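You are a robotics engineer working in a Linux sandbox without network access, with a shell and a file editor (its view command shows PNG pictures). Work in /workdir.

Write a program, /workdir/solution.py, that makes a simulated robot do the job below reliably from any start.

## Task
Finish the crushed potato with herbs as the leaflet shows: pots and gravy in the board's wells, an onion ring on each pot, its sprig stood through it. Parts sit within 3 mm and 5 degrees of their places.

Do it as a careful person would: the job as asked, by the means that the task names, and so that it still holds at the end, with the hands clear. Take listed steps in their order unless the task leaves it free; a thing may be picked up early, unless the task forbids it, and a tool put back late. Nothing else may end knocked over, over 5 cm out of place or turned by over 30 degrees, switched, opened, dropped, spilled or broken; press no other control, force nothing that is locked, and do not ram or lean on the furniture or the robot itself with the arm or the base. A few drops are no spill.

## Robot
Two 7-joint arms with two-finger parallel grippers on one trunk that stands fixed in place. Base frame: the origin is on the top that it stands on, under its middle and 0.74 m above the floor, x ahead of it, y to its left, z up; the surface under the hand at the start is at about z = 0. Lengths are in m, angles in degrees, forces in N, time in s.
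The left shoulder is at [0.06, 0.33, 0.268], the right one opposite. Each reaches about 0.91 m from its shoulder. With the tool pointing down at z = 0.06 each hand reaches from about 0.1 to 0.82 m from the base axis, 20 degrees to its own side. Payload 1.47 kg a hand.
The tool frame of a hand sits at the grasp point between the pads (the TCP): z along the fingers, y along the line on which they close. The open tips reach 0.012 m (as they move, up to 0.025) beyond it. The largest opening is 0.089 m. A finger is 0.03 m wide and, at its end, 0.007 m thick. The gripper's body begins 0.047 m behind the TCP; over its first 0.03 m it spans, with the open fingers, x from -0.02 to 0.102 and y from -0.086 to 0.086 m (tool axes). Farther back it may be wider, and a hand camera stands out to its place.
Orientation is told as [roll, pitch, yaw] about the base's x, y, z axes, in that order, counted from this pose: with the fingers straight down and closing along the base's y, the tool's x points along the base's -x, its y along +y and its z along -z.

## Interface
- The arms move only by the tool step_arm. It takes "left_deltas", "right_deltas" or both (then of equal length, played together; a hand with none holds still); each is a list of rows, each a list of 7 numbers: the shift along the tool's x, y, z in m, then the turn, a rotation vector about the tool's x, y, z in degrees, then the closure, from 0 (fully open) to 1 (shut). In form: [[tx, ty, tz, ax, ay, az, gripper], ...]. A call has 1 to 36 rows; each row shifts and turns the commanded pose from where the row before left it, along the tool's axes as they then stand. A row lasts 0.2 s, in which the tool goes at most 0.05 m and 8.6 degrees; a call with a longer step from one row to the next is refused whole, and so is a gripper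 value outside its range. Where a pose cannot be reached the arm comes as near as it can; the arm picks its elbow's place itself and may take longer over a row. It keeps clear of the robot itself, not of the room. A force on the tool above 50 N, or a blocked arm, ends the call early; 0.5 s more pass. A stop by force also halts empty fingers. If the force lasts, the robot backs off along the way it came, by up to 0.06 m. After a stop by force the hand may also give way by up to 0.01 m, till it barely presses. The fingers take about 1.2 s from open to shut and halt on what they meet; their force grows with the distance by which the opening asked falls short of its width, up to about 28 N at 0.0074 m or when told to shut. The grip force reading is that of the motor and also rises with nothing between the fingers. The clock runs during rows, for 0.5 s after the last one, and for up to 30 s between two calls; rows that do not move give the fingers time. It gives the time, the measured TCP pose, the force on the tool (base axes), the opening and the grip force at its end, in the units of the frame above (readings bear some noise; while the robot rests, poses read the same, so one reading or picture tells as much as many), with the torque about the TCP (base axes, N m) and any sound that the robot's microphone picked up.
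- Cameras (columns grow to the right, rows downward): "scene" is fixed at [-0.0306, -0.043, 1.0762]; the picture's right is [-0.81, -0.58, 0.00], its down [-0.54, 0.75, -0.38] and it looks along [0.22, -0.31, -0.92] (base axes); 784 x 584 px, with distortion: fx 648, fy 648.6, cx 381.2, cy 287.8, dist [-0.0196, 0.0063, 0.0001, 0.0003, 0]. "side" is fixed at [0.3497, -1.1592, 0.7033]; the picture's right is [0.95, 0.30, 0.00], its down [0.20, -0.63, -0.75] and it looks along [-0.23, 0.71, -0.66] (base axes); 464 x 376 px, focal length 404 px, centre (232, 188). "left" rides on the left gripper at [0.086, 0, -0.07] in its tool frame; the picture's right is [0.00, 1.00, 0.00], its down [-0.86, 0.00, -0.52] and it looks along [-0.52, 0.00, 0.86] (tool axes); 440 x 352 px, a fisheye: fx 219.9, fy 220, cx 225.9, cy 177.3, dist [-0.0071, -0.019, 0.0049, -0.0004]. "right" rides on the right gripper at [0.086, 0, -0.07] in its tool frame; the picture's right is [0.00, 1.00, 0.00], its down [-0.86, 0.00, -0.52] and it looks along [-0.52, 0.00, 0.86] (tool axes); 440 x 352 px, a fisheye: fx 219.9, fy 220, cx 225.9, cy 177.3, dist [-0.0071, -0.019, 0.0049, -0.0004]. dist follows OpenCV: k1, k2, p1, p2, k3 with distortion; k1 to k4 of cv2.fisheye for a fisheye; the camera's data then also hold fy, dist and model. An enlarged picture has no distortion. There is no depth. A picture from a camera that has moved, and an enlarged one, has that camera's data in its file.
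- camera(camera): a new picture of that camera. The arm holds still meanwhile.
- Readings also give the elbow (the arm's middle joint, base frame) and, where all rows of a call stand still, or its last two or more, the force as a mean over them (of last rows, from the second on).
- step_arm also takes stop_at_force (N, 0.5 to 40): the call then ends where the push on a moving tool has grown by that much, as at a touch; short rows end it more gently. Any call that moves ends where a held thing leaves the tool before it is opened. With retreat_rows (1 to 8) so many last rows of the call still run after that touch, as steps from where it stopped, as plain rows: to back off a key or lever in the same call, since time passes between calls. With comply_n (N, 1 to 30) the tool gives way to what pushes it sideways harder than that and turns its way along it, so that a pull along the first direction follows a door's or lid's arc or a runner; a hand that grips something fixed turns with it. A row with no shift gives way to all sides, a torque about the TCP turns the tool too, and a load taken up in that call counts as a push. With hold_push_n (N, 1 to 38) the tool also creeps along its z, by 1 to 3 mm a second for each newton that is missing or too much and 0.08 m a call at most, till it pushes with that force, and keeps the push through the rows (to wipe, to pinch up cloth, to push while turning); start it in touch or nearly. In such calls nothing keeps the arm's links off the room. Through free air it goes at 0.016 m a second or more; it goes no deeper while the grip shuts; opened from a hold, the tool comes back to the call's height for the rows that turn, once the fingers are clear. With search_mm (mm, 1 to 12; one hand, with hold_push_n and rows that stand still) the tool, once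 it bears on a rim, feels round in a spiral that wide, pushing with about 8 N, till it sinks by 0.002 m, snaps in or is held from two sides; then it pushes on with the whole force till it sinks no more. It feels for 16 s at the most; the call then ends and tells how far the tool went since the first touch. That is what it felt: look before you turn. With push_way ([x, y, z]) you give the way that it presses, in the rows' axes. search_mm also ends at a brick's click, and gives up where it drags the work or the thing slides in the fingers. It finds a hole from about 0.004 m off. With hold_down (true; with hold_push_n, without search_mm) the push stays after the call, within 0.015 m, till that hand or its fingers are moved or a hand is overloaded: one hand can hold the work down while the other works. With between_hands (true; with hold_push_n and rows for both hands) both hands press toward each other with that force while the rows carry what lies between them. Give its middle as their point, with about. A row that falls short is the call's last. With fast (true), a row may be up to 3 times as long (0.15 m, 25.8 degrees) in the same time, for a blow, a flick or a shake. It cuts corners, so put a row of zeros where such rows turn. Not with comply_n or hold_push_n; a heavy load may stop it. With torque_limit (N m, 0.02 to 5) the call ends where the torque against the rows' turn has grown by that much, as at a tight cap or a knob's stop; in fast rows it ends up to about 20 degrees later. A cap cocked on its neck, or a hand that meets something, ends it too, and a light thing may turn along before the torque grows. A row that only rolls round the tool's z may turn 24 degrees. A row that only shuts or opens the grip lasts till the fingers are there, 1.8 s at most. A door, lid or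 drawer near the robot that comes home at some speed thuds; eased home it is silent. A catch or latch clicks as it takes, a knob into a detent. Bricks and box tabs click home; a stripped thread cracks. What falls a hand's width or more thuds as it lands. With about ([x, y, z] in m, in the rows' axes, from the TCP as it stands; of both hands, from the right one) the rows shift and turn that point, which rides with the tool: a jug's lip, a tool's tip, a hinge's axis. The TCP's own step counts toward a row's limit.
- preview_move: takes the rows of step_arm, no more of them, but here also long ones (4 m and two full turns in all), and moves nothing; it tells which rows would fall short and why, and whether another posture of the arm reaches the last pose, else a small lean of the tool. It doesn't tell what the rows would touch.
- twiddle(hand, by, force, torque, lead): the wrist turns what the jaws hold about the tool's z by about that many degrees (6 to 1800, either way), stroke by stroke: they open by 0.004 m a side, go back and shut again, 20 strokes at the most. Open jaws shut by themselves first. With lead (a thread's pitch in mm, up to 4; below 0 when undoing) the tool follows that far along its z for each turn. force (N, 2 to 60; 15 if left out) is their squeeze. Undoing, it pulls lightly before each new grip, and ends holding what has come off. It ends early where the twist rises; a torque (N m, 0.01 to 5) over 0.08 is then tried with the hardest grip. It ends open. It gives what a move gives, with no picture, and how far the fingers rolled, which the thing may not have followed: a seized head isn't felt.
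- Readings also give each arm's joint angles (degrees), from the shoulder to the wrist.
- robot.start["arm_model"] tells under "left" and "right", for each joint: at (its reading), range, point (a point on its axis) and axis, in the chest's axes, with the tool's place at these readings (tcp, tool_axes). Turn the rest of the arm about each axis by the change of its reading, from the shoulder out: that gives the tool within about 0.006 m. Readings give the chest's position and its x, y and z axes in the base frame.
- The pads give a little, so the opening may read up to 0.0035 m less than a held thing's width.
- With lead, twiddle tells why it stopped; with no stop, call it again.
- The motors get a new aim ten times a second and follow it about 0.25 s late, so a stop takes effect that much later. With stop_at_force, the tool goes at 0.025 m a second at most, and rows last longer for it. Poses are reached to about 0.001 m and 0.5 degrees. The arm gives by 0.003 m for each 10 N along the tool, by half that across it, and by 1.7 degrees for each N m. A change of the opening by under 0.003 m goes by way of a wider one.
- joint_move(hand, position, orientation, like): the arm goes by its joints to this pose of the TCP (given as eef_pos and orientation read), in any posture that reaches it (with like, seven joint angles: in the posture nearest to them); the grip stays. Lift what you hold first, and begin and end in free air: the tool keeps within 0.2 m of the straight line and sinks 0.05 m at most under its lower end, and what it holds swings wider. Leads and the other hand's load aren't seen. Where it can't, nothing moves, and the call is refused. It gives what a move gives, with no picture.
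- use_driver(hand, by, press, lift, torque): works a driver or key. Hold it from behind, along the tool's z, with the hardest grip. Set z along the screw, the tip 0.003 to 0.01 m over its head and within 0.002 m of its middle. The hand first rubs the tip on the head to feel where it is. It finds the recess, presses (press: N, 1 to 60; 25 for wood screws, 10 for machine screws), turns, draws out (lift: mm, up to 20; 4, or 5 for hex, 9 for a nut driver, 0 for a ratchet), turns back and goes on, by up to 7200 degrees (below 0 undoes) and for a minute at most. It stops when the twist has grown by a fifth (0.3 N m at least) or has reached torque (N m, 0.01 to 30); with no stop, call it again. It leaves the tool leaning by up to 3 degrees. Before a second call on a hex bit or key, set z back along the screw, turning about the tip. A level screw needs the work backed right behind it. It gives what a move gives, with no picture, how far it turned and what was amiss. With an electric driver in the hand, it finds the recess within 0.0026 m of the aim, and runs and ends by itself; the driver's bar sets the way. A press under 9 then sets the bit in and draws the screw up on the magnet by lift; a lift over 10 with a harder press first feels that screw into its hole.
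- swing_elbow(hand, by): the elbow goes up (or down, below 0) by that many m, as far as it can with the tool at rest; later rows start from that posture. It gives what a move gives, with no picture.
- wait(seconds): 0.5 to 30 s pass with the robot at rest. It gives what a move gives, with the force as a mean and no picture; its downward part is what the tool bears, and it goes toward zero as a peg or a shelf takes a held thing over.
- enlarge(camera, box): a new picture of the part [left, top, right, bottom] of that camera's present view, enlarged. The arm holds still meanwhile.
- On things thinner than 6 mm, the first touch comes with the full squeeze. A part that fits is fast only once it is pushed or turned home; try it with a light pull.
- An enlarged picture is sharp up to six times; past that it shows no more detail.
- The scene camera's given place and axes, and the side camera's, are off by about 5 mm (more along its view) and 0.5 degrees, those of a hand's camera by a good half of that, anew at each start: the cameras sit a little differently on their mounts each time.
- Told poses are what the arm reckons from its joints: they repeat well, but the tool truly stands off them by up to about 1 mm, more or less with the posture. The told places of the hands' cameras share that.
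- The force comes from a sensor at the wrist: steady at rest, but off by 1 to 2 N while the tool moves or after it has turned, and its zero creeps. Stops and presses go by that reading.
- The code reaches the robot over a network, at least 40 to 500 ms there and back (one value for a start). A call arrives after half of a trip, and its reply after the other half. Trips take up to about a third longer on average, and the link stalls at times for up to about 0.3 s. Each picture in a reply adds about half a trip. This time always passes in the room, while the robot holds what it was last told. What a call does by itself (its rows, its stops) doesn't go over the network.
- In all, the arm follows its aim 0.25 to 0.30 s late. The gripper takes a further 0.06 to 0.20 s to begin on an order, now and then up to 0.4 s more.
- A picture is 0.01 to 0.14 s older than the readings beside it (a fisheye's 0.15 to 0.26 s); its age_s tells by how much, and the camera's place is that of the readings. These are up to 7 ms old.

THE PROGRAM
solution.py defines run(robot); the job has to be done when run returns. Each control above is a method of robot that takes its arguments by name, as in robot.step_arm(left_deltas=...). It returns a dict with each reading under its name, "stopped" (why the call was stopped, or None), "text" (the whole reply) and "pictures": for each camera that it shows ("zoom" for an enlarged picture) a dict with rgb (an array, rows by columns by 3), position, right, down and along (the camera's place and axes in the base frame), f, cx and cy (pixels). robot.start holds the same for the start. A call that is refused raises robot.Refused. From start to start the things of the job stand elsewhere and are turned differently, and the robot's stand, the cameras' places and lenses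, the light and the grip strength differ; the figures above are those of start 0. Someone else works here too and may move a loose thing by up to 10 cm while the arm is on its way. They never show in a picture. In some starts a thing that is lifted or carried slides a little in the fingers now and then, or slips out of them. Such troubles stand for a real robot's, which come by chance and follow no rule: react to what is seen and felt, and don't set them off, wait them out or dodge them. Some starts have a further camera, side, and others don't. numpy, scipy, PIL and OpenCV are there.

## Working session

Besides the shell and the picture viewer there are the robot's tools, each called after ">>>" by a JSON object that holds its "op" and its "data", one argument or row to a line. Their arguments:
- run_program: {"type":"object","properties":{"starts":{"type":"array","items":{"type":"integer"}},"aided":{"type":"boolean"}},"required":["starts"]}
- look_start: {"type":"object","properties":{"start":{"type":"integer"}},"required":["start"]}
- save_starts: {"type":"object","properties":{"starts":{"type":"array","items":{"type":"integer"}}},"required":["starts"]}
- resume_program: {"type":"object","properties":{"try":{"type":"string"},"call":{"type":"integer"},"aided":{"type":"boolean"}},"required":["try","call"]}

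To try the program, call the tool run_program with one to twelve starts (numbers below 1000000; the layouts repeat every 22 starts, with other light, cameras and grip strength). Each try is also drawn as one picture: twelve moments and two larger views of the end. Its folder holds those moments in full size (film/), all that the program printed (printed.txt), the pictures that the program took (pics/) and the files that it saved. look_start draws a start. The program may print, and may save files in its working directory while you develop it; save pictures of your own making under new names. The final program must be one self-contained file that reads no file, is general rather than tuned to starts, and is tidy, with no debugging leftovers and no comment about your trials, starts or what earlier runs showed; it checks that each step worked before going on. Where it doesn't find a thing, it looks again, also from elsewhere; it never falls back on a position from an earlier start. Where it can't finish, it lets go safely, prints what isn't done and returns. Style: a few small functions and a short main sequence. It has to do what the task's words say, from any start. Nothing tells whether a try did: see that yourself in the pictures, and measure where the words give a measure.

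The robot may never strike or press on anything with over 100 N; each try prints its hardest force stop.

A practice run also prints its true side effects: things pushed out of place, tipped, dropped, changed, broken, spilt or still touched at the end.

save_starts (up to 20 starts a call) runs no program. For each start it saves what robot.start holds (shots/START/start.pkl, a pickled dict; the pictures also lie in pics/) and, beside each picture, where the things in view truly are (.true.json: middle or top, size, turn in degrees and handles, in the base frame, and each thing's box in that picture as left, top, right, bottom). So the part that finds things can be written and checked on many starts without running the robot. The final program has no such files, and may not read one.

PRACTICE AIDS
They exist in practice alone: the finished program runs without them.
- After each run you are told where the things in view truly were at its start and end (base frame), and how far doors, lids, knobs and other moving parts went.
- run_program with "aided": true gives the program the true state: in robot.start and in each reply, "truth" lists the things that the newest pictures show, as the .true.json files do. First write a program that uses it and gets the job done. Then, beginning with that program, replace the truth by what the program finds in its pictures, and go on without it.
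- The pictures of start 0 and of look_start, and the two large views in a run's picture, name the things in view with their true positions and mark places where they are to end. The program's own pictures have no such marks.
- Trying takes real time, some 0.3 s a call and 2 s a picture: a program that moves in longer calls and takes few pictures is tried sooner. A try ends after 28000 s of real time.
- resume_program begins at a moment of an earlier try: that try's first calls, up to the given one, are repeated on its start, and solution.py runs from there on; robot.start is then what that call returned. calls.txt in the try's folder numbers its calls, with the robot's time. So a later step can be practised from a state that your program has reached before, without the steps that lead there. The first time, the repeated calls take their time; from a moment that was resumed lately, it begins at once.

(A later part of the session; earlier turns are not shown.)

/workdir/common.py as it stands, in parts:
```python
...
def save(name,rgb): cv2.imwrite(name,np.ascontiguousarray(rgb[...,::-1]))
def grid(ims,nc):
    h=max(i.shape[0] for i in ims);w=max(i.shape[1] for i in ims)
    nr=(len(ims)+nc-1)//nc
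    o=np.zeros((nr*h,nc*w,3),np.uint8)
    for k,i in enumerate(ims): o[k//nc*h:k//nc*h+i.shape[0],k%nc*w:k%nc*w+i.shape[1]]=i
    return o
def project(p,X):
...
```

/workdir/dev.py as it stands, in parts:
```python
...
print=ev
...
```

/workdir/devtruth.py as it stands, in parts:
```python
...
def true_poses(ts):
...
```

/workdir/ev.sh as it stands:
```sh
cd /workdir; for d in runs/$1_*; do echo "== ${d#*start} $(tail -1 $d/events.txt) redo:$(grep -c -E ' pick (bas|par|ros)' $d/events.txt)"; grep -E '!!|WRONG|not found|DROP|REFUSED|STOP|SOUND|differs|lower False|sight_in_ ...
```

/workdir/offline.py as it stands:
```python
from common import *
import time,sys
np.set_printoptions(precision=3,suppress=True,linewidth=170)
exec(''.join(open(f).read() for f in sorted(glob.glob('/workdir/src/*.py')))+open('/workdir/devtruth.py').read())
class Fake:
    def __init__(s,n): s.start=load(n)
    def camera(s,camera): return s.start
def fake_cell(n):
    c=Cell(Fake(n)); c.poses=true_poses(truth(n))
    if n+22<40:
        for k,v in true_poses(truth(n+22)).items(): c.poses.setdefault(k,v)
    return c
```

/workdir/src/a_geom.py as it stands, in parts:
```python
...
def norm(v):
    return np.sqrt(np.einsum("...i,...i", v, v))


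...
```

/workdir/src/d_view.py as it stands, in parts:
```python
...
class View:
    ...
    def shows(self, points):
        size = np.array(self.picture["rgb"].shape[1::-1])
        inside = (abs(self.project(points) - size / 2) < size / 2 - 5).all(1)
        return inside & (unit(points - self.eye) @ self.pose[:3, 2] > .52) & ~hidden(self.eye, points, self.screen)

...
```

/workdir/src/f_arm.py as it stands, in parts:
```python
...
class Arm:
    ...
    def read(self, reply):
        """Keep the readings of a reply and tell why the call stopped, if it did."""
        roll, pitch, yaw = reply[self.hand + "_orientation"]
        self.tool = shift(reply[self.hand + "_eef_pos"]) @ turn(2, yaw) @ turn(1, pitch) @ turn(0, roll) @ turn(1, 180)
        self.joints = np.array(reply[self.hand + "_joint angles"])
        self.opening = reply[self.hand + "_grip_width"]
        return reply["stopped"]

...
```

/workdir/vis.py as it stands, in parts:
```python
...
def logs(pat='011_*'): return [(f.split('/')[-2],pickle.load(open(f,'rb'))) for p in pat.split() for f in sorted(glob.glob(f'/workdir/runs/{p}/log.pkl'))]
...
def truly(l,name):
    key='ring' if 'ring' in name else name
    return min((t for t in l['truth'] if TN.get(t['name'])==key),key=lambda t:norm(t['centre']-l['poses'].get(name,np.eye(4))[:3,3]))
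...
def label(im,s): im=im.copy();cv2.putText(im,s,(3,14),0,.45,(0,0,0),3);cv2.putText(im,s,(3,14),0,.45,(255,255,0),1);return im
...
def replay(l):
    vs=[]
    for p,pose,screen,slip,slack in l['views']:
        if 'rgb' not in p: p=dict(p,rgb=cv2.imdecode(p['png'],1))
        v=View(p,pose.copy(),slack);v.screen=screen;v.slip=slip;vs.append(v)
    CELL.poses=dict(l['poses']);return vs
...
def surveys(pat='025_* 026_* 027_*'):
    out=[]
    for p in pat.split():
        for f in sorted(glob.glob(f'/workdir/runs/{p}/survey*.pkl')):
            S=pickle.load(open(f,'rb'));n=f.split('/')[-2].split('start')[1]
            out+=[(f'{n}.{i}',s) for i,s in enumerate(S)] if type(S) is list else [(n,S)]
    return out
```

```bash
cd /workdir && cat src/j_job.py; cat dev.py spy.py devtruth.py
```

```text
# ---------------------------------------------------------------- handling

def check_hold(arm):
    if abs(arm.opening - KINDS[arm.errand.name].width) > .007:
        raise Setback(f"the {arm.errand.name} has slipped")


def release(arm):
    arm.grip(min(OPEN, arm.opening + SLACK) if arm.closure == 1 else arm.opening)
    arm.errand = arm.load = None
    arm.rise(HOVER)


def pick(cell, move):
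    arm, name, kind = move.arm, move.name, KINDS[move.name]
    if not arm:
        raise Setback(f"the {name} is out of reach")
    park(cell, cell.other(arm))
    arm.grip(kind.width + SLACK)
    travel(cell, arm, move.pick)
    if not cell.is_placed(name):
        recheck(cell, arm, name)
    arm.shunned += [move.pick, move.place]
    tool = cell.poses[name] @ move.grasp
    arm.go(shift(.85 * HOVER * Z) @ tool)
    touched = arm.glide(tool, touch=3.5)
    if norm((arm.tool - tool)[:3, 3]) < .004:
        if touched:
            arm.rise(.002)
        arm.grip(0)
    if arm.closure < 1 or abs(arm.opening - kind.width) > .007:
        release(arm)
        raise Setback(f"the fingers did not get the {name}")
    arm.errand, arm.load = move, apply(np.linalg.inv(move.grasp), kind.body)
    arm.rise(HOVER)
    check_hold(arm)


def carry(cell, move):
    arm, name = move.arm, move.name
    park(cell, cell.other(arm))
    travel(cell, arm, move.place, name, level=180 if KINDS[name] in SPRIGS else 12 + lean(cell.poses[name]))
    check_hold(arm)
    cell.poses[name] = arm.tool @ np.linalg.inv(move.grasp)


def lower(cell, arm, name, goal):
    """Let the held part down to the goal till it touches; tell whether it did so at the right height."""
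    kind, pose = KINDS[name], cell.poses[name]
    if not kind.keyed:
        goal = shift(goal[:3, 3] - pose[:3, 3]) @ pointed(pose, goal[:3, 2])
    grasp = between(pose, arm.tool)
    for height in (.055, .042) if kind in SPRIGS else (.03, .018):
        arm.go(shift(height * Z) @ goal @ grasp)
    touched = arm.glide(shift(-.006 * Z) @ goal @ grasp, touch=3.5)
    cell.poses[name] = arm.tool @ np.linalg.inv(grasp)
    return touched and cell.poses[name][2, 3] < goal[2, 3] + .005


def lean_on_rim(cell, arm, name):
    """Rest a stem against the mouth of its hole and press it down, so that it cannot topple when let go.

    The stem draws the pot back in its well and pushes it to the middle again, which makes the touch sure.
    """
    pose, hole, way = cell.poses[name], cell.place(name)[:3, 3], unit(arm.tool[:3, 1] * [1, 1, 0])
    middle = np.clip(cell.place(BASE[name])[:3, 3], hole - .001, hole + .001)
    foot = np.r_[middle[:2], pose[2, 3]] + (PLAY - BORE * SLOPE) * way
    tool = pointed(shift(foot - pose[:3, 3]) @ pose, unit(Z + SLOPE * way)) @ between(pose, arm.tool)
    for along, up in (-.0031, .0015), (-.0009, .0012), (.0001, -.0012):
        arm.glide(shift(along * way + up * Z) @ tool)


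def put(cell, move):
    arm, name = move.arm, move.name
    carry(cell, move)
    if not move.final:
        lower(cell, arm, name, move.goal)
        return release(arm)
    for attempt, looseness in enumerate((1, 1.5, 3)):
        if sight_in_hand(cell, arm, name, attempt or KINDS[name] in SPRIGS, looseness) or looseness == 3:
            hover = arm.tool
            if lower(cell, arm, name, cell.place(name)):
                if KINDS[name] in SPRIGS:
                    lean_on_rim(cell, arm, name)
                return release(arm)
            grasp = between(arm.tool, cell.poses[name])
            arm.glide(hover)
            check_hold(arm)
            cell.poses[name] = arm.tool @ grasp
    raise Setback(f"the {name} does not go down into its place")


def carry_aside(cell, move):
    """Take a held part over a free spot; a sprig may hang in any way, so it goes with the fingers down."""
    if KINDS[move.name] in SPRIGS:
        move = replace(move, grasp=shift(.08 * Z) @ attitude(0, 0))
    options = [plan(cell, move.name, [move], spot @ yaw)
               for spot in free_spots(cell, move.name) for yaw in turn(2, [0, 120, 240])]
    move = min([Move(move.name), *options], key=COST)
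    if move.arm:
        carry(cell, move)


def free_hands(cell):
    """Set down what a hand still holds."""
    for arm in cell.arms:
        if arm.errand and arm.opening > .0015:
            with suppress(Setback):
                carry_aside(cell, arm.errand)
            arm.glide(shift(-arm.tool[2, 3] * Z) @ arm.tool, touch=3.5)
            arm.rise(.002)
        if arm.errand:
            release(arm)


# ---------------------------------------------------------------- the job

def nearest_arm(cell, name):
    return cell.arms[int(cell.poses[name][1, 3] < 0)]


def next_move(cell):
    """Among the parts of the first unfinished step, the first that is easy to place, or else the least awkward."""
    todo, moves = [name for name in PARTS if name not in cell.done], []
    for name in todo:
        if STEP[name] == STEP[todo[0]] and all(move.cost > AWKWARD for move in moves):
            moves.append(choose_move(cell, name, direct=True))
    return min(moves, key=COST)


def uncover(cell, name):
    """Lay aside what sits on a part that has to be moved, or in its place."""
    for other in reversed(PARTS):
        apart = min(norm((cell.poses[other] - T)[:2, 3]) for T in (cell.poses[name], cell.place(name)))
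        if other != name and STEP[other] >= STEP[name] and apart < .015:
            move = stopover(cell, other, pickups(cell, other, cell.poses[other]))
            cell.done.discard(other)
            pick(cell, move)
            put(cell, move)


def bring(cell, name, arm):
    """Move a part until it is seen to sit right."""
    for share in (.9, .9, .95, .95, 1, 1, 1):
        inspect(cell, arm, name)
        if seated(cell, name, share):
            cell.done.add(name)
            for arm in cell.arms:
                arm.shunned.clear()
            return
        uncover(cell, name)
        move = choose_move(cell, name)
        pick(cell, move)
        put(cell, move)
        arm = move.arm
    raise Setback(f"the {name} does not come to sit right")


def plate(cell):
    """Bring all parts in the leaflet's order, then see that each still sits right."""
    while len(cell.done) < len(PARTS):
        move = next_move(cell)
        bring(cell, move.name, move.arm or nearest_arm(cell, move.name))
    for name in sorted(PARTS, key=lambda name: nearest_arm(cell, name).side):
        cell.done.remove(name)
        inspect(cell, nearest_arm(cell, name), name)
        if not seated(cell, name, 1.05):
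            raise Setback(f"the {name} has shifted")
        cell.done.add(name)


def withdraw(cell):
    """End with both hands empty and clear."""
    free_hands(cell)
    for arm in cell.arms * 2:
        with suppress(Setback):
            park(cell, arm)


def run(robot):
    cell = Cell(robot)
    for arm in cell.arms:
        arm.rise(max(0, .35 - arm.tool[2, 3]))
    for _ in range(12):
        try:
            free_hands(cell)
            survey(cell)
            plate(cell)
            break
        except (Setback, robot.Refused) as why:
            print("Setback:", why)
    withdraw(cell)
    undone = [name for name in PARTS if name not in cell.done]
    print("Not done: " + ", ".join(undone) if undone else "All parts sit in their places.")
import time,sys
import builtins,re
def ev(*a):
    with open('events.txt','a') as f: builtins.print('%5.0f'%STATE.get('t',0),re.sub(r"np.float64|np\.|[(),']|(?<= ) +","",' '.join(map(str,a))),file=f)
print=ev
def traced(f,say):
    def g(*a,**k):
        t=time.process_time()
        try: r=f(*a,**k)
        except Setback as e: ev('  !!',f.__name__,e); raise
        ev(f.__name__,say(r,*a),'cpu %.0f'%(time.process_time()-t));return r
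    return g
def off(cell,name):
    e=between(cell.place(name),cell.poses[name]);s='seat %s lean %.1f yaw %.1f'%((1e3*e[:3,3]).round(1),lean(e),bearing(e[:,0])) if norm(e[:3,3])<.02 else 'at %s lean %.0f'%(cell.poses[name][:3,3].round(3),lean(cell.poses[name]))
    if TRUE:
        t=truly(cell,name);s+=' | err %s tilt %.1f'%((1e3*(apply(cell.poses[name],[0,0,t['size'][2]/2])-t['centre'])).round(1),t['tilt'])
    return s+' share %.2f'%LOG[-1]['share']
SURVEYS=[]
def said_survey(r,cell,views):
    SURVEYS.append(dict(truth=alltrue(),poses=dict(cell.poses),done=set(cell.done),before=STATE['before'],views=[(v.small,v.pose.copy(),v.screen,np.zeros(2),.0007) for v in views]))
    pickle.dump(SURVEYS,open('surveys.pkl','wb'))
    bad=[]
    for n in cell.poses if TRUE else []:
        if n!='leaflet':
            t=truly(cell,n);e=norm(apply(cell.poses[n],[0,0,t['size'][2]/2])-t['centre'])
            if e>.012: bad.append('%s off %d tilt %d z %d'%(n,1e3*e,t['tilt'],1e3*t['centre'][2]))
    return [n for n in LOOKS if n not in cell.poses],'WRONG' if bad else '',bad
_fa=find_all
def find_all(cell,views): STATE['before']=dict(cell.poses);return _fa(cell,views)
find_all=traced(find_all,said_survey)
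inspect=traced(inspect,lambda r,c,a,n:(a.hand,n,off(c,n)))
sight_in_hand=traced(sight_in_hand,lambda r,c,a,n,*_:(r,off(c,n)))
choose_move=traced(choose_move,lambda m,*_:(m.name,m.arm and m.arm.hand,round(m.cost,1),m.final))
pick=traced(pick,lambda r,c,m:(m.name,m.arm.opening))
lower=traced(lower,lambda r,c,a,n,g:(bool(r),round(1e3*(c.poses[n][2,3]-g[2,3]),1)))
put=traced(put,lambda *_:'')
_run=run
def run(robot):
    spy=Spy(robot)
    try: _run(spy)
    except Exception: traceback.print_exc()
    spy.camera(camera='scene')
    pickle.dump(LOG,open('log.pkl','wb'));pickle.dump(SURVEYS,open('surveys.pkl','wb'));pickle.dump(alltrue(),open('end.pkl','wb'))
import pickle,traceback
np.set_printoptions(precision=4,suppress=True,linewidth=200)
LOG=[];TRUE={};STATE={}
class Spy:
    def __init__(s,r): s.r=r;s.start=r.start;s.Refused=r.Refused;s.note(r.start)
    def note(s,r):
        if 'clock' in r: STATE['t']=r['clock']
        for n in {t['name'] for t in r.get('truth',[])}:
            new=[t for t in r['truth'] if t['name']==n]
            if n=='onion ring' and len(new)<3: new+= sorted(TRUE.get(n,[]),key=lambda o:-min(norm(np.subtract(o['centre'],t['centre'])) for t in new))[:3-len(new)]
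            TRUE[n]=new
    def __getattr__(s,k):
        def f(**kw):
            try: r=getattr(s.r,k)(**kw)
            except s.Refused as e: print('REFUSED',k,e,{a:np.round(b,3) if a!='hand' and a!='camera' else b for a,b in kw.items()}); raise
            s.note(r)
            if k=='joint_move':
                d=np.array(r[kw['hand']+'_joint angles'])-kw['like'];d=abs(np.r_[d[0]+d[2],d[1],d[3:]] if abs(kw['like'][1])<6 else d).max()
                if d>15: print('  posture differs',np.round(kw['like']),np.round(r[kw['hand']+'_joint angles']))
            if r['stopped'] and 'as was asked' not in r['stopped']: print('  STOP',r['clock'],r['stopped'])
            for a in r:
                if 'sound' in a or 'heard' in a: print('  SOUND',r['clock'],r[a])
            return r
        return f
def alltrue(): return [t for v in TRUE.values() for t in v]
def truly(cell,name):
    key='ring' if 'ring' in name else name
    return min((t for t in alltrue() if TN.get(t['name'])==key),key=lambda t:norm(t['centre']-cell.poses[name][:3,3]))

_view=Arm.view
def _v(self,points=None):
    v=_view(self,points);v.picture['hand']=self.hand;v.picture['tool']=self.tool;v.picture['opening']=self.opening
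    STATE['n']=STATE.get('n',0)+1;v.picture['png']=cv2.imencode('.jpg',v.picture['rgb'],[cv2.IMWRITE_JPEG_QUALITY,98,cv2.IMWRITE_JPEG_SAMPLING_FACTOR,cv2.IMWRITE_JPEG_SAMPLING_FACTOR_444])[1];v.small={k:x for k,x in v.picture.items() if k!='rgb'};return v
Arm.view=_v
_measure=measure
def measure(cell,name,views,doubt,frame=None,held=False):
    e=dict(tag=traceback.extract_stack()[-2].name,t=STATE['t'],name=name,poses=dict(cell.poses),truth=alltrue(),views=[(v.small,v.pose.copy(),v.screen,v.slip,v.slack) for v in views],args=(doubt,frame,held),tools=[a.tool for a in cell.arms])
    e['share']=_measure(cell,name,views,doubt,frame,held);e['after']=cell.poses[name];LOG.append(e);return e['share']
TN={'tasting board':'board','herb stand':'stand','garnish slate':'slate','leaflet':'leaflet','red potato pot':'red pot','black potato pot':'black pot','blue potato pot':'blue pot','gravy pourer':'gravy','parsley sprig':'parsley','purple basil sprig':'basil','rosemary sprig':'rosemary','onion ring':'ring'}
def true_pose(t):
    T=shift(t['centre'])@turn(2,t['yaw'])
    n=TN[t['name']]
    if n=='leaflet': return T@shift([0,-.095,-.133])
    if t['tilt']<1: T[2,3]=t['foot_top_z'][0];return T
    if t['tilt']>60: T=T@turn(0,t['tilt'])
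    return T@shift([0,0,-t['size'][2]/2])
def true_poses(ts):
    out={};rings=['first ring','second ring','third ring']
    for t in ts:
        if t['name'] in TN:
            n=TN[t['name']]
            if n=='leaflet' and (abs(t['centre'][1])>.5): continue
            out[rings.pop(0) if n=='ring' else n]=true_pose(t)
    return out
```

```bash
cd /workdir && cat vis.py sv.py sv.sh ed.py lean.py; bash ev.sh 029
```

```text
exec(open('/workdir/offline.py').read())
import os
def logs(pat='011_*'): return [(f.split('/')[-2],pickle.load(open(f,'rb'))) for p in pat.split() for f in sorted(glob.glob(f'/workdir/runs/{p}/log.pkl'))]
def calib(pics):
    vs=[View(p,MOUNT) for p in pics]
    for v in vs: v.screen=np.array([[9,9,9,.01]]);v.slack=1e-5
    T,q=fit(vs,FINGERS,np.eye(4),np.eye(4),np.array([.003,.003,.003,.3,.3,.3]))
    return T,q,vs
def mounts(L): return {h:np.linalg.inv(calib([v[0] for v in L[0]['views'] if v[0]['hand']==h])[0])@MOUNT for h in ('left','right')}
def views_of(l,M):
    out=[]
    for p,pose,screen in l['views']:
        v=View(p,pose@between(l['mounts'][p['hand']=='right'],M[p['hand']]));v.screen=screen;out.append(v)
    return out
def overlay(v,items,k=1,gamma=1):
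    im=cv2.resize((255*(v.picture['rgb']/255.)**gamma).astype('u1'),None,fx=k,fy=k,interpolation=cv2.INTER_CUBIC)
    for kind,T,col in items:
        line=outline(kind.edges,apply(np.linalg.inv(T),v.eye));P=apply(T,line[0]);P=P[v.shows(P)]
        for u in v.project(P): cv2.circle(im,tuple(np.rint(((u+.5)*k-.5)*8).astype(int).tolist()),6,col,-1,cv2.LINE_AA,3)
    return im
def truly(l,name):
    key='ring' if 'ring' in name else name
    return min((t for t in l['truth'] if TN.get(t['name'])==key),key=lambda t:norm(t['centre']-l['poses'].get(name,np.eye(4))[:3,3]))
def middle(T,t): return apply(T,[0,0,t['size'][2]/2])
def everything(pat='011_* 009_*'):
    MM=pickle.load(open('mounts.pkl','rb')) if os.path.exists('mounts.pkl') else {}
    for n,L in logs(pat):
        if n not in MM: MM[n]=mounts(L);pickle.dump(MM,open('mounts.pkl','wb'))
        for i,l in enumerate(L): yield n,i,l,MM[n]
def fitw(im,w=400,h=400):
    k=min(w/im.shape[1],h/im.shape[0]);return cv2.resize(im,None,fx=k,fy=k,interpolation=cv2.INTER_AREA)
def label(im,s): im=im.copy();cv2.putText(im,s,(3,14),0,.45,(0,0,0),3);cv2.putText(im,s,(3,14),0,.45,(255,255,0),1);return im
CELL=fake_cell(0)
def replay(l):
    vs=[]
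    for p,pose,screen,slip,slack in l['views']:
        if 'rgb' not in p: p=dict(p,rgb=cv2.imdecode(p['png'],1))
        v=View(p,pose.copy(),slack);v.screen=screen;v.slip=slip;vs.append(v)
    CELL.poses=dict(l['poses']);return vs
def crop(v,name,T,size=260,gamma=.7,pad=15):
    u=v.project(apply(T,np.vstack(KINDS[name].edges)[:,:3]));c=(u.min(0)+u.max(0))/2;h=(u.max(0)-u.min(0)).max()/2+pad;k=3
    im=overlay(v,[(KINDS[name],T,(255,0,0))],k,gamma);return fitw(cv2.getRectSubPix(im,(int(2*h*k),)*2,tuple((c*k).tolist())),size,size)
def surveys(pat='025_* 026_* 027_*'):
    out=[]
    for p in pat.split():
        for f in sorted(glob.glob(f'/workdir/runs/{p}/survey*.pkl')):
            S=pickle.load(open(f,'rb'));n=f.split('/')[-2].split('start')[1]
            out+=[(f'{n}.{i}',s) for i,s in enumerate(S)] if type(S) is list else [(n,S)]
    return out
exec(open('vis.py').read())
DEBUG={};_m=Mosaic.match
def match(s,looks,*a): r=_m(s,looks,*a);DEBUG.setdefault([k for k in LOOKS if LOOKS[k] is looks][0],[]).append(r[::-1]);return r
Mosaic.match=match
orient_board=lambda v,p,b:p
S=[s for s in surveys(*sys.argv[2:3]) if s[0] not in('69.4','69.5','69.6','69.7','69.8')]
if len(sys.argv)>3: S=[s for s in S if s[0] in sys.argv[3].split()]
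for n,l in S[int(sys.argv[1])::2]:
    vs=replay(l);P=true_poses(l['truth']);t=time.time();DEBUG.clear()
    if '.' not in n:
        for v in vs: v.screen=v.screen+FRINGE
    find_all(CELL,vs);out=[]
    for k,M in DEBUG.items():
        m=LOOKS[k].middle;Q=[P[r] for r in RINGS] if k in RINGS else [P[k]]
        d=lambda T:min(norm(apply(T,m)-apply(q,m)) for q in Q)
        s,T=max(M,key=lambda a:a[0]);f,F=max([(a,b) for a,b in M if d(b)>.02]+[(0,T)],key=lambda a:a[0]);T=CELL.poses.get(k,T)
        ang=np.degrees(np.arccos(min(1,T[:3,2]@P[k][:3,2]))) if k in PARTS else abs((bearing(T[:,0])-bearing(P[k][:,0])+90)%(360 if k in('leaflet',) else 180)-90)
        near=min(P,key=lambda o:gap(balls([apply(F,m)],0),apply(P[o],KINDS[o].body)))
        if s<.55 or f>.65*s and k!='leaflet' or d(T)>.006 or ang>(20 if k in PARTS else 2): out.append(k+' %2d/%2d %d,%d'%(100*s,100*f,1e3*d(T),ang)+(f' ({near} z{1e3*apply(F,m)[2]:.0f})' if f>.65*s else ''))
    print(n,'|'.join(out),flush=True)
cd /workdir; export OMP_NUM_THREADS=1; python sv.py 0 "$@" > s0.txt 2>&1 & python sv.py 1 "$@" > s1.txt 2>&1; wait; sort -n s0.txt s1.txt
def sub(f,a,b):
    f='/workdir/'+(f if '.' in f else __import__('glob').glob(f'src/{f}_*.py')[0])
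    s=open(f).read(); assert s.count(a)==1,(f,a,s.count(a)); open(f,'w').write(s.replace(a,b))
def span(f,a,b,new):
    f='/workdir/'+(f if '.' in f else __import__('glob').glob(f'src/{f}_*.py')[0])
    s=open(f).read(); i=s.index(a); j=s.index(b,i) if b else len(s); open(f,'w').write(s[:i]+new+s[j:])
exec(open('vis.py').read())
for n,L in logs(sys.argv[1]):
  last=None
  for i,l in enumerate(L):
    if KINDS[l['name']] not in SPRIGS: continue
    if l['tag']=='sight_in_hand': last=l
    if l['args'][0][3]==4 and l['args'][0][0]==.0004 and last and last['name']==l['name']:
        vs=replay(l);name=l['name'];t=truly(l,name);place=CELL.place(name)
        sh=[measure(CELL,name,vs,[.0004,.0004,.0002,tip,tip,.01],place@shift(BORE/2*Z)) for tip in (4,1.5)]
        k=np.argmin([norm(T[:3,3]-last['after'][:3,3]) for T in last['tools']]);tool=last['tools'][k]
        F=turn(2,bearing(tool[:,1]))[:3,:3].T
        t0=truly(last,name);b0=truly(last,BASE[name]);b1=truly(l,BASE[name])
        err=(middle(last['after'],t0)-t0['centre'])-(middle(last['poses'][BASE[name]],b0)-b0['centre'])
        print(n[-2:],int(l['t']),'LR'[k],name[:3],'tilt',t['tilt'],'%.1f'%lean(between(place,CELL.poses[name])),'dir %4d'%wrap(bearing(CELL.poses[name][:,2])-bearing(tool[:,1])),'pitch %d'%np.degrees(np.arctan2(tool[2,0],-tool[2,2])),'inhand',np.degrees(F@last['after'][:3,2])[:2].round(1),'relerr',(1e3*F@err).round(1))
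        last=None
== 79   273 find_all [blue pot] WRONG [black pot off 89 tilt 0 z 53 basil off 18 tilt 90 z 16] cpu 14 redo:0
   53 find_all [] WRONG [basil off 17 tilt 90 z 16] cpu 16
  108 DROP red pot 17 board frame [-0.132 0. 0.048]
  154 DROP black pot 0 board frame [-0.07 -0.014 0.054]
  196 DROP blue pot 0 board frame [0.016 0.005 0.054]
  230 DROP gravy 0 board frame [ 0.136 -0.032 0.061]
  273 find_all [blue pot] WRONG [black pot off 89 tilt 0 z 53 basil off 18 tilt 90 z 16] cpu 14
== 80   255 find_all []  [] cpu 13 redo:0
   85 DROP red pot 0 board frame [-0.145 -0.044 0.054]
  120  !! pick the fingers did not get the black pot
  173 DROP blue pot 0 board frame [0.023 0.046 0.053]
  220 DROP gravy 0 board frame [ 0.14 -0.001 0.048]
== 81   241 find_all []  [] cpu 15 redo:0
   98 DROP red pot 66 board frame [-0.133 0.002 0.052]
  127 DROP black pot 0 board frame [-0.056 0.019 0.054]
  160  !! pick the fingers did not get the blue pot
  203 DROP gravy 0 board frame [ 0.105 -0.029 0.06 ]
== 82   683 find_all [second ring third ring] WRONG [basil off 13 tilt 119 z 27] cpu 11 redo:3
   52 find_all [] WRONG [basil off 20 tilt 90 z 16] cpu 17
  430 DROP first ring 0 board frame [-0.139 0.015 0.07 ]
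  466  SOUND 466.1 thud
  468 DROP second ring 180 board frame [0.006 0.023 0.037]
  502 DROP third ring 180 board frame [0.128 0.048 0.037]
  548  SOUND 548.1 thud thud
  550 DROP basil 119 board frame [-0.049 -0.158 0.028]
  596  SOUND 595.5 thud
  597 DROP parsley 120 board frame [-0.08 0.09 0.028]
  633 DROP rosemary 7 board frame [0.058 0.003 0.09 ]
  683 find_all [second ring third ring] WRONG [basil off 13 tilt 119 z 27] cpu 11
== 84   546 find_all [] WRONG [parsley off 20 tilt 90 z 17] cpu 7 redo:2
  259 lower False 12.1 cpu 0
  320  SOUND 320.1 thud
  321 DROP first ring 0 board frame [-0.136 0.002 0.068]
  363 DROP second ring 0 board frame [-0.037 0.002 0.069]
  414 DROP third ring 0 board frame [0.051 0.002 0.069]
  445  !! pick the fingers did not get the basil
  479 DROP parsley 90 board frame [-0.085 0.156 0.017]
  508 DROP rosemary 7 board frame [ 0.047 -0.001 0.089]
  546 find_all [] WRONG [parsley off 20 tilt 90 z 17] cpu 7
== 85   294 find_all [] WRONG [gravy off 12 tilt 0 z 48] cpu 15 redo:0
   54 find_all [] WRONG [basil off 17 tilt 90 z 16] cpu 17
  111 DROP red pot 0 board frame [-0.124 -0.001 0.042]
  157 DROP black pot 0 board frame [-0.036 -0.001 0.042]
  200 DROP blue pot 15 board frame [ 0.059 -0. 0.047]
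  249 DROP gravy 0 board frame [ 0.14 -0. 0.049]
  294 find_all [] WRONG [gravy off 12 tilt 0 z 48] cpu 15
== 86   513 find_all [second ring third ring rosemary] WRONG [parsley off 33 tilt 86 z 16] cpu 7 redo:3
  162 lower False 10.0 cpu 0
  304 DROP first ring 180 board frame [-0.167 0.052 0.036]
  337 DROP second ring 0 board frame [-0.029 -0.016 0.07 ]
  366 DROP third ring 0 board frame [-0.029 -0.016 0.07 ]
  404 DROP basil 119 board frame [-0.036 -0.078 0.028]
  446 DROP parsley 86 board frame [-0.096 -0.095 0.017]
  474  SOUND 473.9 thud
  475 DROP rosemary 90 board frame [0.033 0.147 0.012]
  513 find_all [second ring third ring rosemary] WRONG [parsley off 33 tilt 86 z 16] cpu 7
== 87   688 find_all []  [] cpu 12 redo:3
  108  !! pick the fingers did not get the red pot
  355  SOUND 354.8 thud
  357 DROP first ring 0 board frame [0.272 0.14 0.007]
  388  SOUND 388.4 thud
  390 DROP second ring 0 board frame [-0.02 -0.099 0.006]
  457 DROP third ring 0 board frame [ 0.054 -0.002 0.069]
  512  SOUND 511.5 thud
  513 DROP basil 90 board frame [-0.025 0.12 0.016]
  582  SOUND 582.0 thud
  584 DROP parsley 120 board frame [0.35 0.225 0.028]
  638  SOUND 637.9 thud
  640 DROP rosemary 108 board frame [ 0.067 -0.091 0.022]
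```

```bash
cd /workdir && cat > t.py <<'E'
exec(open('vis.py').read())
for (n,L) in logs('029_*'):
    key={'80':('black pot',120),'81':('blue pot',160),'84':('basil',445),'87':('red pot',108)}.get(n[-2:])
    if not key: continue
    print(n)
    for l in L:
        if key[1]-40<l['t']<key[1]+25:
            t=truly(l,key[0])
            print('  ',l['t'],l['tag'],l['name'],'%.2f'%l['share'],t['centre'])
E
python t.py; cat exp5.py; ls runs/029_*80; grep -n -B3 -A12 ' 11[0-9]\.' runs/029_*80/calls.txt | cut -c1-150 | head -40
```

```text
029_start80
   101.7 gauge black pot 0.85 [0.448, 0.052, 0.023]
   101.7 gauge black pot 0.85 [0.448, 0.052, 0.023]
   108.6 recheck black pot 0.86 [0.448, 0.052, 0.023]
   135.8 gauge blue pot 0.86 [0.382, 0.033, 0.023]
   135.8 gauge blue pot 0.86 [0.382, 0.033, 0.023]
029_start81
   131.8 gauge blue pot 0.88 [0.223, 0.277, 0.023]
   131.8 gauge blue pot 0.88 [0.223, 0.277, 0.023]
   147.8 recheck blue pot 0.86 [0.223, 0.277, 0.023]
   180.6 gauge gravy 0.72 [0.172, 0.228, 0.023]
   180.6 gauge gravy 0.94 [0.172, 0.228, 0.023]
029_start84
   428.1 gauge basil 0.99 [0.517, -0.375, 0.016]
   428.1 gauge basil 0.99 [0.517, -0.375, 0.016]
   434.6 recheck basil 0.95 [0.517, -0.375, 0.016]
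   451.0 gauge parsley 1.00 [0.456, -0.372, 0.016]
   451.0 gauge parsley 1.00 [0.456, -0.372, 0.016]
   457.2 recheck parsley 0.88 [0.456, -0.372, 0.016]
029_start87
   87.8 gauge red pot 0.90 [0.177, 0.46, 0.023]
   87.8 gauge red pot 0.90 [0.177, 0.46, 0.023]
   94.3 recheck red pot 0.84 [0.177, 0.46, 0.023]
   114.0 gauge black pot 0.89 [0.081, 0.479, 0.023]
   114.0 gauge black pot 0.89 [0.081, 0.479, 0.023]
   121.5 recheck black pot 0.85 [0.081, 0.479, 0.023]
RNG=np.random.default_rng()
def _run(robot):
    cell=Cell(robot)
    for arm in cell.arms: arm.rise(max(0,.35-arm.tool[2,3]))
    survey(cell)
    early=RNG.random()<.45
    for name in list(PARTS)[:4 if early else 10]:
      try:
        if STEP[name]<4 and not early: bring(cell,name,nearest_arm(cell,name));continue
        inspect(cell,nearest_arm(cell,name),name);move=choose_move(cell,name,direct=True);pick(cell,move);carry(cell,move);arm=move.arm
        arm.glide(shift(np.r_[RNG.uniform(-.04,.04,2),.02]*(RNG.random()<.7))@arm.tool)
        cell.poses[name]=arm.tool@np.linalg.inv(move.grasp)
        release(arm);robot.camera(camera='scene');robot.camera(camera=arm.hand)
        t=truly(cell,name);ev('DROP',name,t['tilt'],'board frame',apply(np.linalg.inv(cell.poses['board']),t['centre']).round(3))
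        cell.poses[name]=true_pose(t)
      except Setback as e: free_hands(cell)
    views=[v for arm in cell.arms for v in overview(cell,arm)]
    find_all(cell,views)
calls.txt
end.pkl
events.txt
film
film.png
log.pkl
pics
printed.txt
solution.py
surveys.pkl
58-58 108.6 s joint_move
59-59 108.6 s enlarge
60-60 109.7 s step_arm
61:61 114.3 s step_arm
62:62 116.7 s step_arm
63:63 118.1 s step_arm
64:64 119.7 s step_arm
65-65 121.7 s joint_move
66-66 124.2 s joint_move
67-67 126.7 s joint_move
68-68 128.7 s joint_move
69-69 130.4 s joint_move
70-70 132.7 s joint_move
71-71 132.9 s enlarge
72-72 135.8 s joint_move
73-73 135.8 s enlarge
74-74 140.0 s joint_move
75-75 141.6 s joint_move
76-76 143.1 s joint_move
```

```bash
cd /workdir && cat offline.py common.py | head -60; cat > t.py <<'E'
exec(open('vis.py').read())
ims=[]
for n,l in surveys('029_*'):
    if n not in('82.1','86.1','79.1'): continue
    vs=replay(l);P=true_poses(l['truth']);c=P['board'][:3,3]
    vs=sorted([v for v in vs if v.shows(c[None]+.03*Z)[0]],key=lambda v:norm(v.eye-c))[:3]
    for v in vs:
        u=v.project(c);im=cv2.getRectSubPix(v.picture['rgb'],(280,220),tuple(u.tolist()));ims.append(label(cv2.resize(im,None,fx=2,fy=2,interpolation=cv2.INTER_CUBIC),n))
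save(grid(ims,3),'o.png')
E
python t.py
```

```text
from common import *
import time,sys
np.set_printoptions(precision=3,suppress=True,linewidth=170)
exec(''.join(open(f).read() for f in sorted(glob.glob('/workdir/src/*.py')))+open('/workdir/devtruth.py').read())
class Fake:
    def __init__(s,n): s.start=load(n)
    def camera(s,camera): return s.start
def fake_cell(n):
    c=Cell(Fake(n)); c.poses=true_poses(truth(n))
    if n+22<40:
        for k,v in true_poses(truth(n+22)).items(): c.poses.setdefault(k,v)
    return c
import pickle,json,glob,numpy as np,cv2
def load(n): return pickle.load(open(f'/workdir/shots/{n}/start.pkl','rb'))
def truth(n):
    out=[]
    for f in glob.glob(f'/workdir/shots/{n}/pics/*.true.json'):
        for t in json.load(open(f))['things']:
            if not any(o['name']==t['name'] and o['centre']==t['centre'] for o in out): out.append(t)
    return sorted(out,key=lambda t:t['name'])
def save(name,rgb): cv2.imwrite(name,np.ascontiguousarray(rgb[...,::-1]))
def grid(ims,nc):
    h=max(i.shape[0] for i in ims);w=max(i.shape[1] for i in ims)
    nr=(len(ims)+nc-1)//nc
    o=np.zeros((nr*h,nc*w,3),np.uint8)
    for k,i in enumerate(ims): o[k//nc*h:k//nc*h+i.shape[0],k%nc*w:k%nc*w+i.shape[1]]=i
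    return o
def project(p,X):
    d=np.asarray(X,float)-p['position']; x=d@p['right'];y=d@p['down'];z=d@p['along']
    k=p.get('dist'); m=p.get('model')
    if m=='fisheye':
        r=np.hypot(x,y)+1e-12; t=np.arctan2(r,z); t2=t*t
        s=t*(1+t2*(k[0]+t2*(k[1]+t2*(k[2]+t2*k[3]))))/r; a=x*s;b=y*s
    else:
        a=x/z;b=y/z
        if m:
            r2=a*a+b*b; s=1+r2*(k[0]+r2*(k[1]+r2*k[4]))
            a,b=a*s+2*k[2]*a*b+k[3]*(r2+2*a*a), b*s+k[2]*(r2+2*b*b)+2*k[3]*a*b
    return np.stack([a*p['f']+p['cx'],b*p.get('fy',p['f'])+p['cy']],-1)
def sample(p,X,i=cv2.INTER_CUBIC):
    uv=project(p,X).astype('f4'); return cv2.remap(p['rgb'],uv[...,0],uv[...,1],i)Traceback (most recent call last):
  File "/workdir/t.py", line 9, in <module>
    save(grid(ims,3),'o.png')
    ~~~~^^^^^^^^^^^^^^^^^^^^^
  File "/workdir/common.py", line 9, in save
    def save(name,rgb): cv2.imwrite(name,np.ascontiguousarray(rgb[...,::-1]))
                                                              ~~~^^^^^^^^^^
TypeError: string indices must be integers, not 'tuple'
```

```bash
cd /workdir && sed -i "s/save(grid(ims,3),'o.png')/save('o.png',grid(ims,3))/" t.py && python t.py
```

```text
(no output)
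```

View /workdir/o.png

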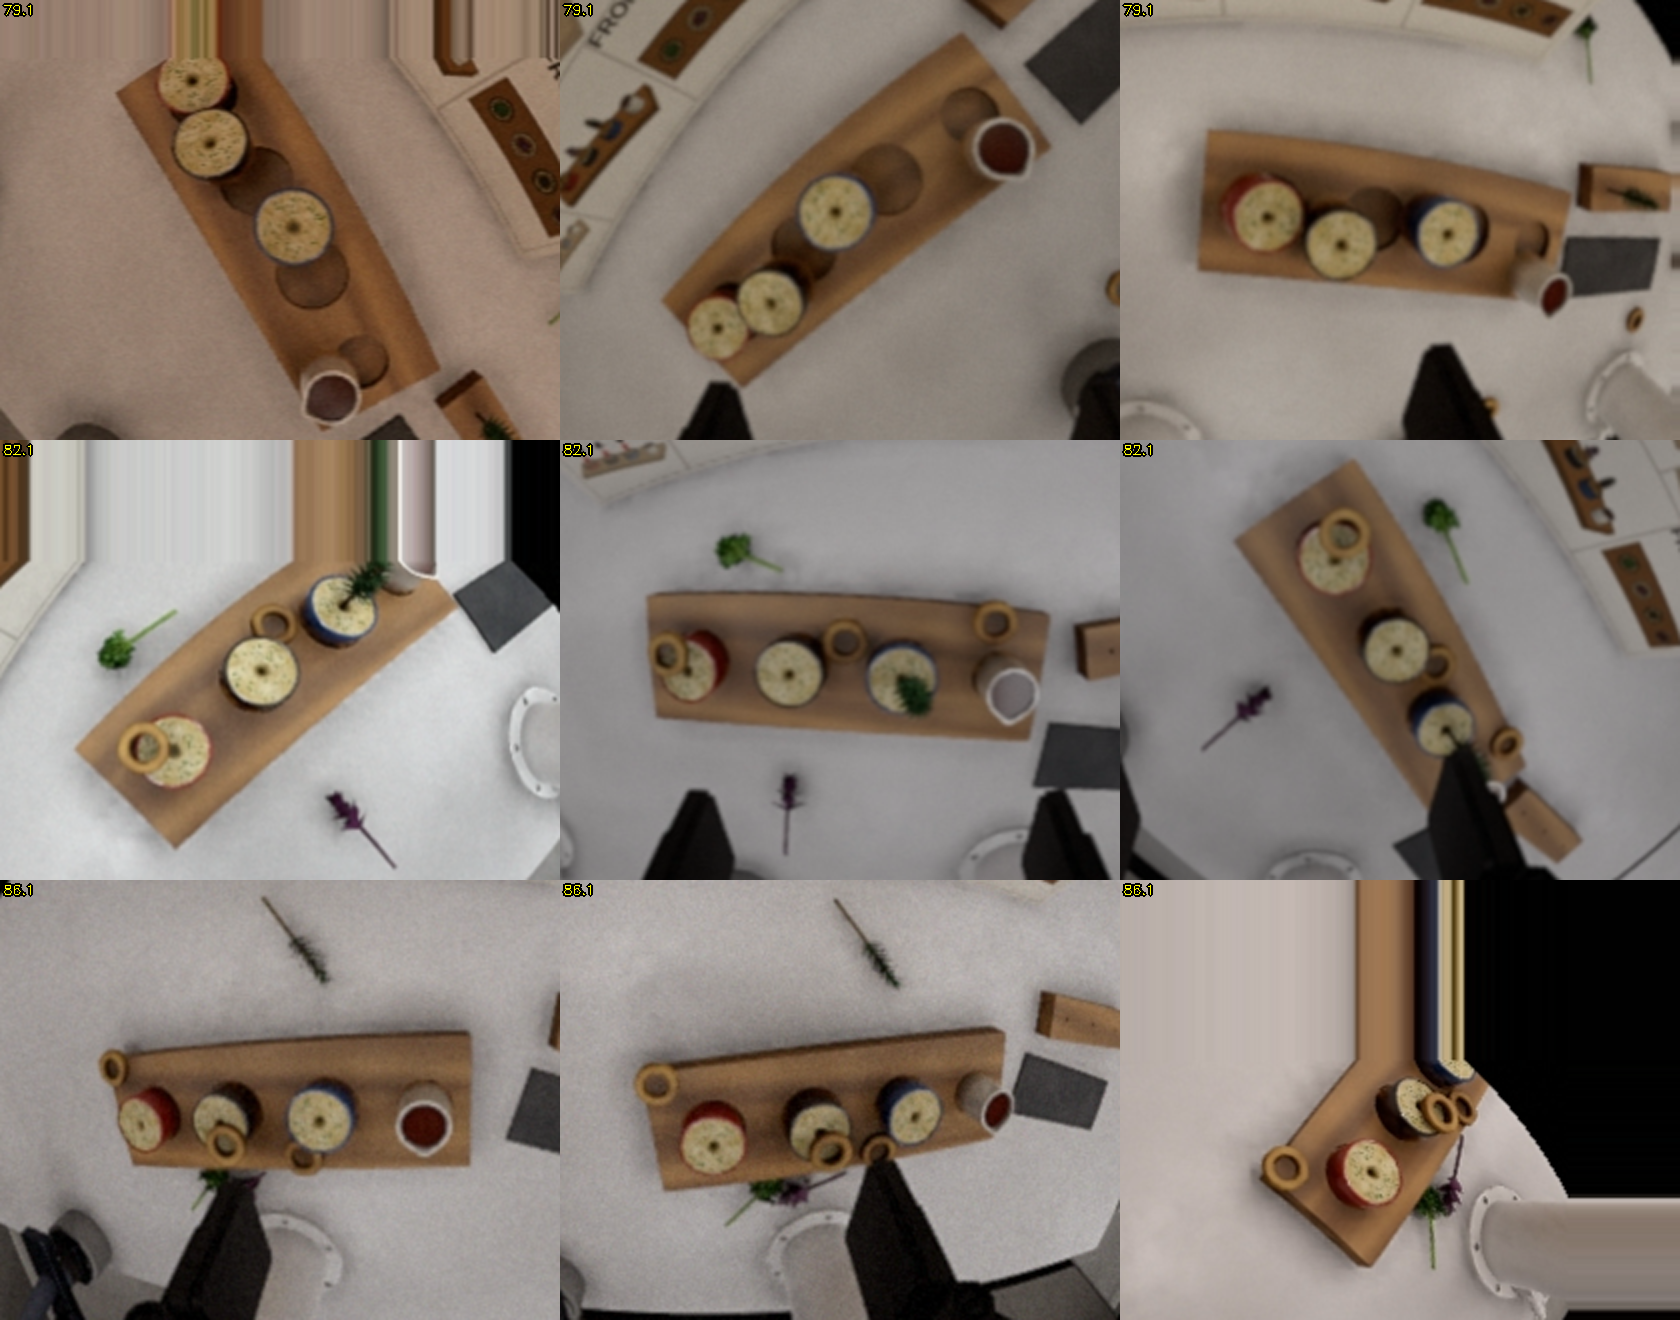

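```bash
cd /workdir && cat > t.py <<'E'
exec(open('vis.py').read())
ims=[]
for n,l in surveys('029_*'):
    if n not in('79.1','82.1','86.1'): continue
    vs=replay(l);P=true_poses(l['truth']);c=P['board'][:3,3]
    vs=sorted([v for v in vs if v.shows(c[None]+.03*Z)[0]],key=lambda v:norm(v.eye-c))[:3]
    for v in vs:
        rgb=cv2.GaussianBlur(v.picture['rgb'].astype('f4'),(0,0),.6)
        w=rgb.reshape(-1,3);w=np.median(w[w[:,2]>=np.median(w[:,2])],0)
        rgb=rgb/w;y=rgb[...,0]-rgb[...,2]
        th=cv2.morphologyEx(y,cv2.MORPH_TOPHAT,cv2.getStructuringElement(cv2.MORPH_ELLIPSE,(9,9)))
        im=np.repeat(np.clip(th*255/.15,0,255).astype('u1')[...,None],3,2)
        u=v.project(c);im=cv2.getRectSubPix(im,(280,220),tuple(u.tolist()));ims.append(label(cv2.resize(im,None,fx=1.6,fy=1.6,interpolation=cv2.INTER_CUBIC),n))
save('o.png',grid(ims,3))
E
python t.py
```

```text
(no output)
```

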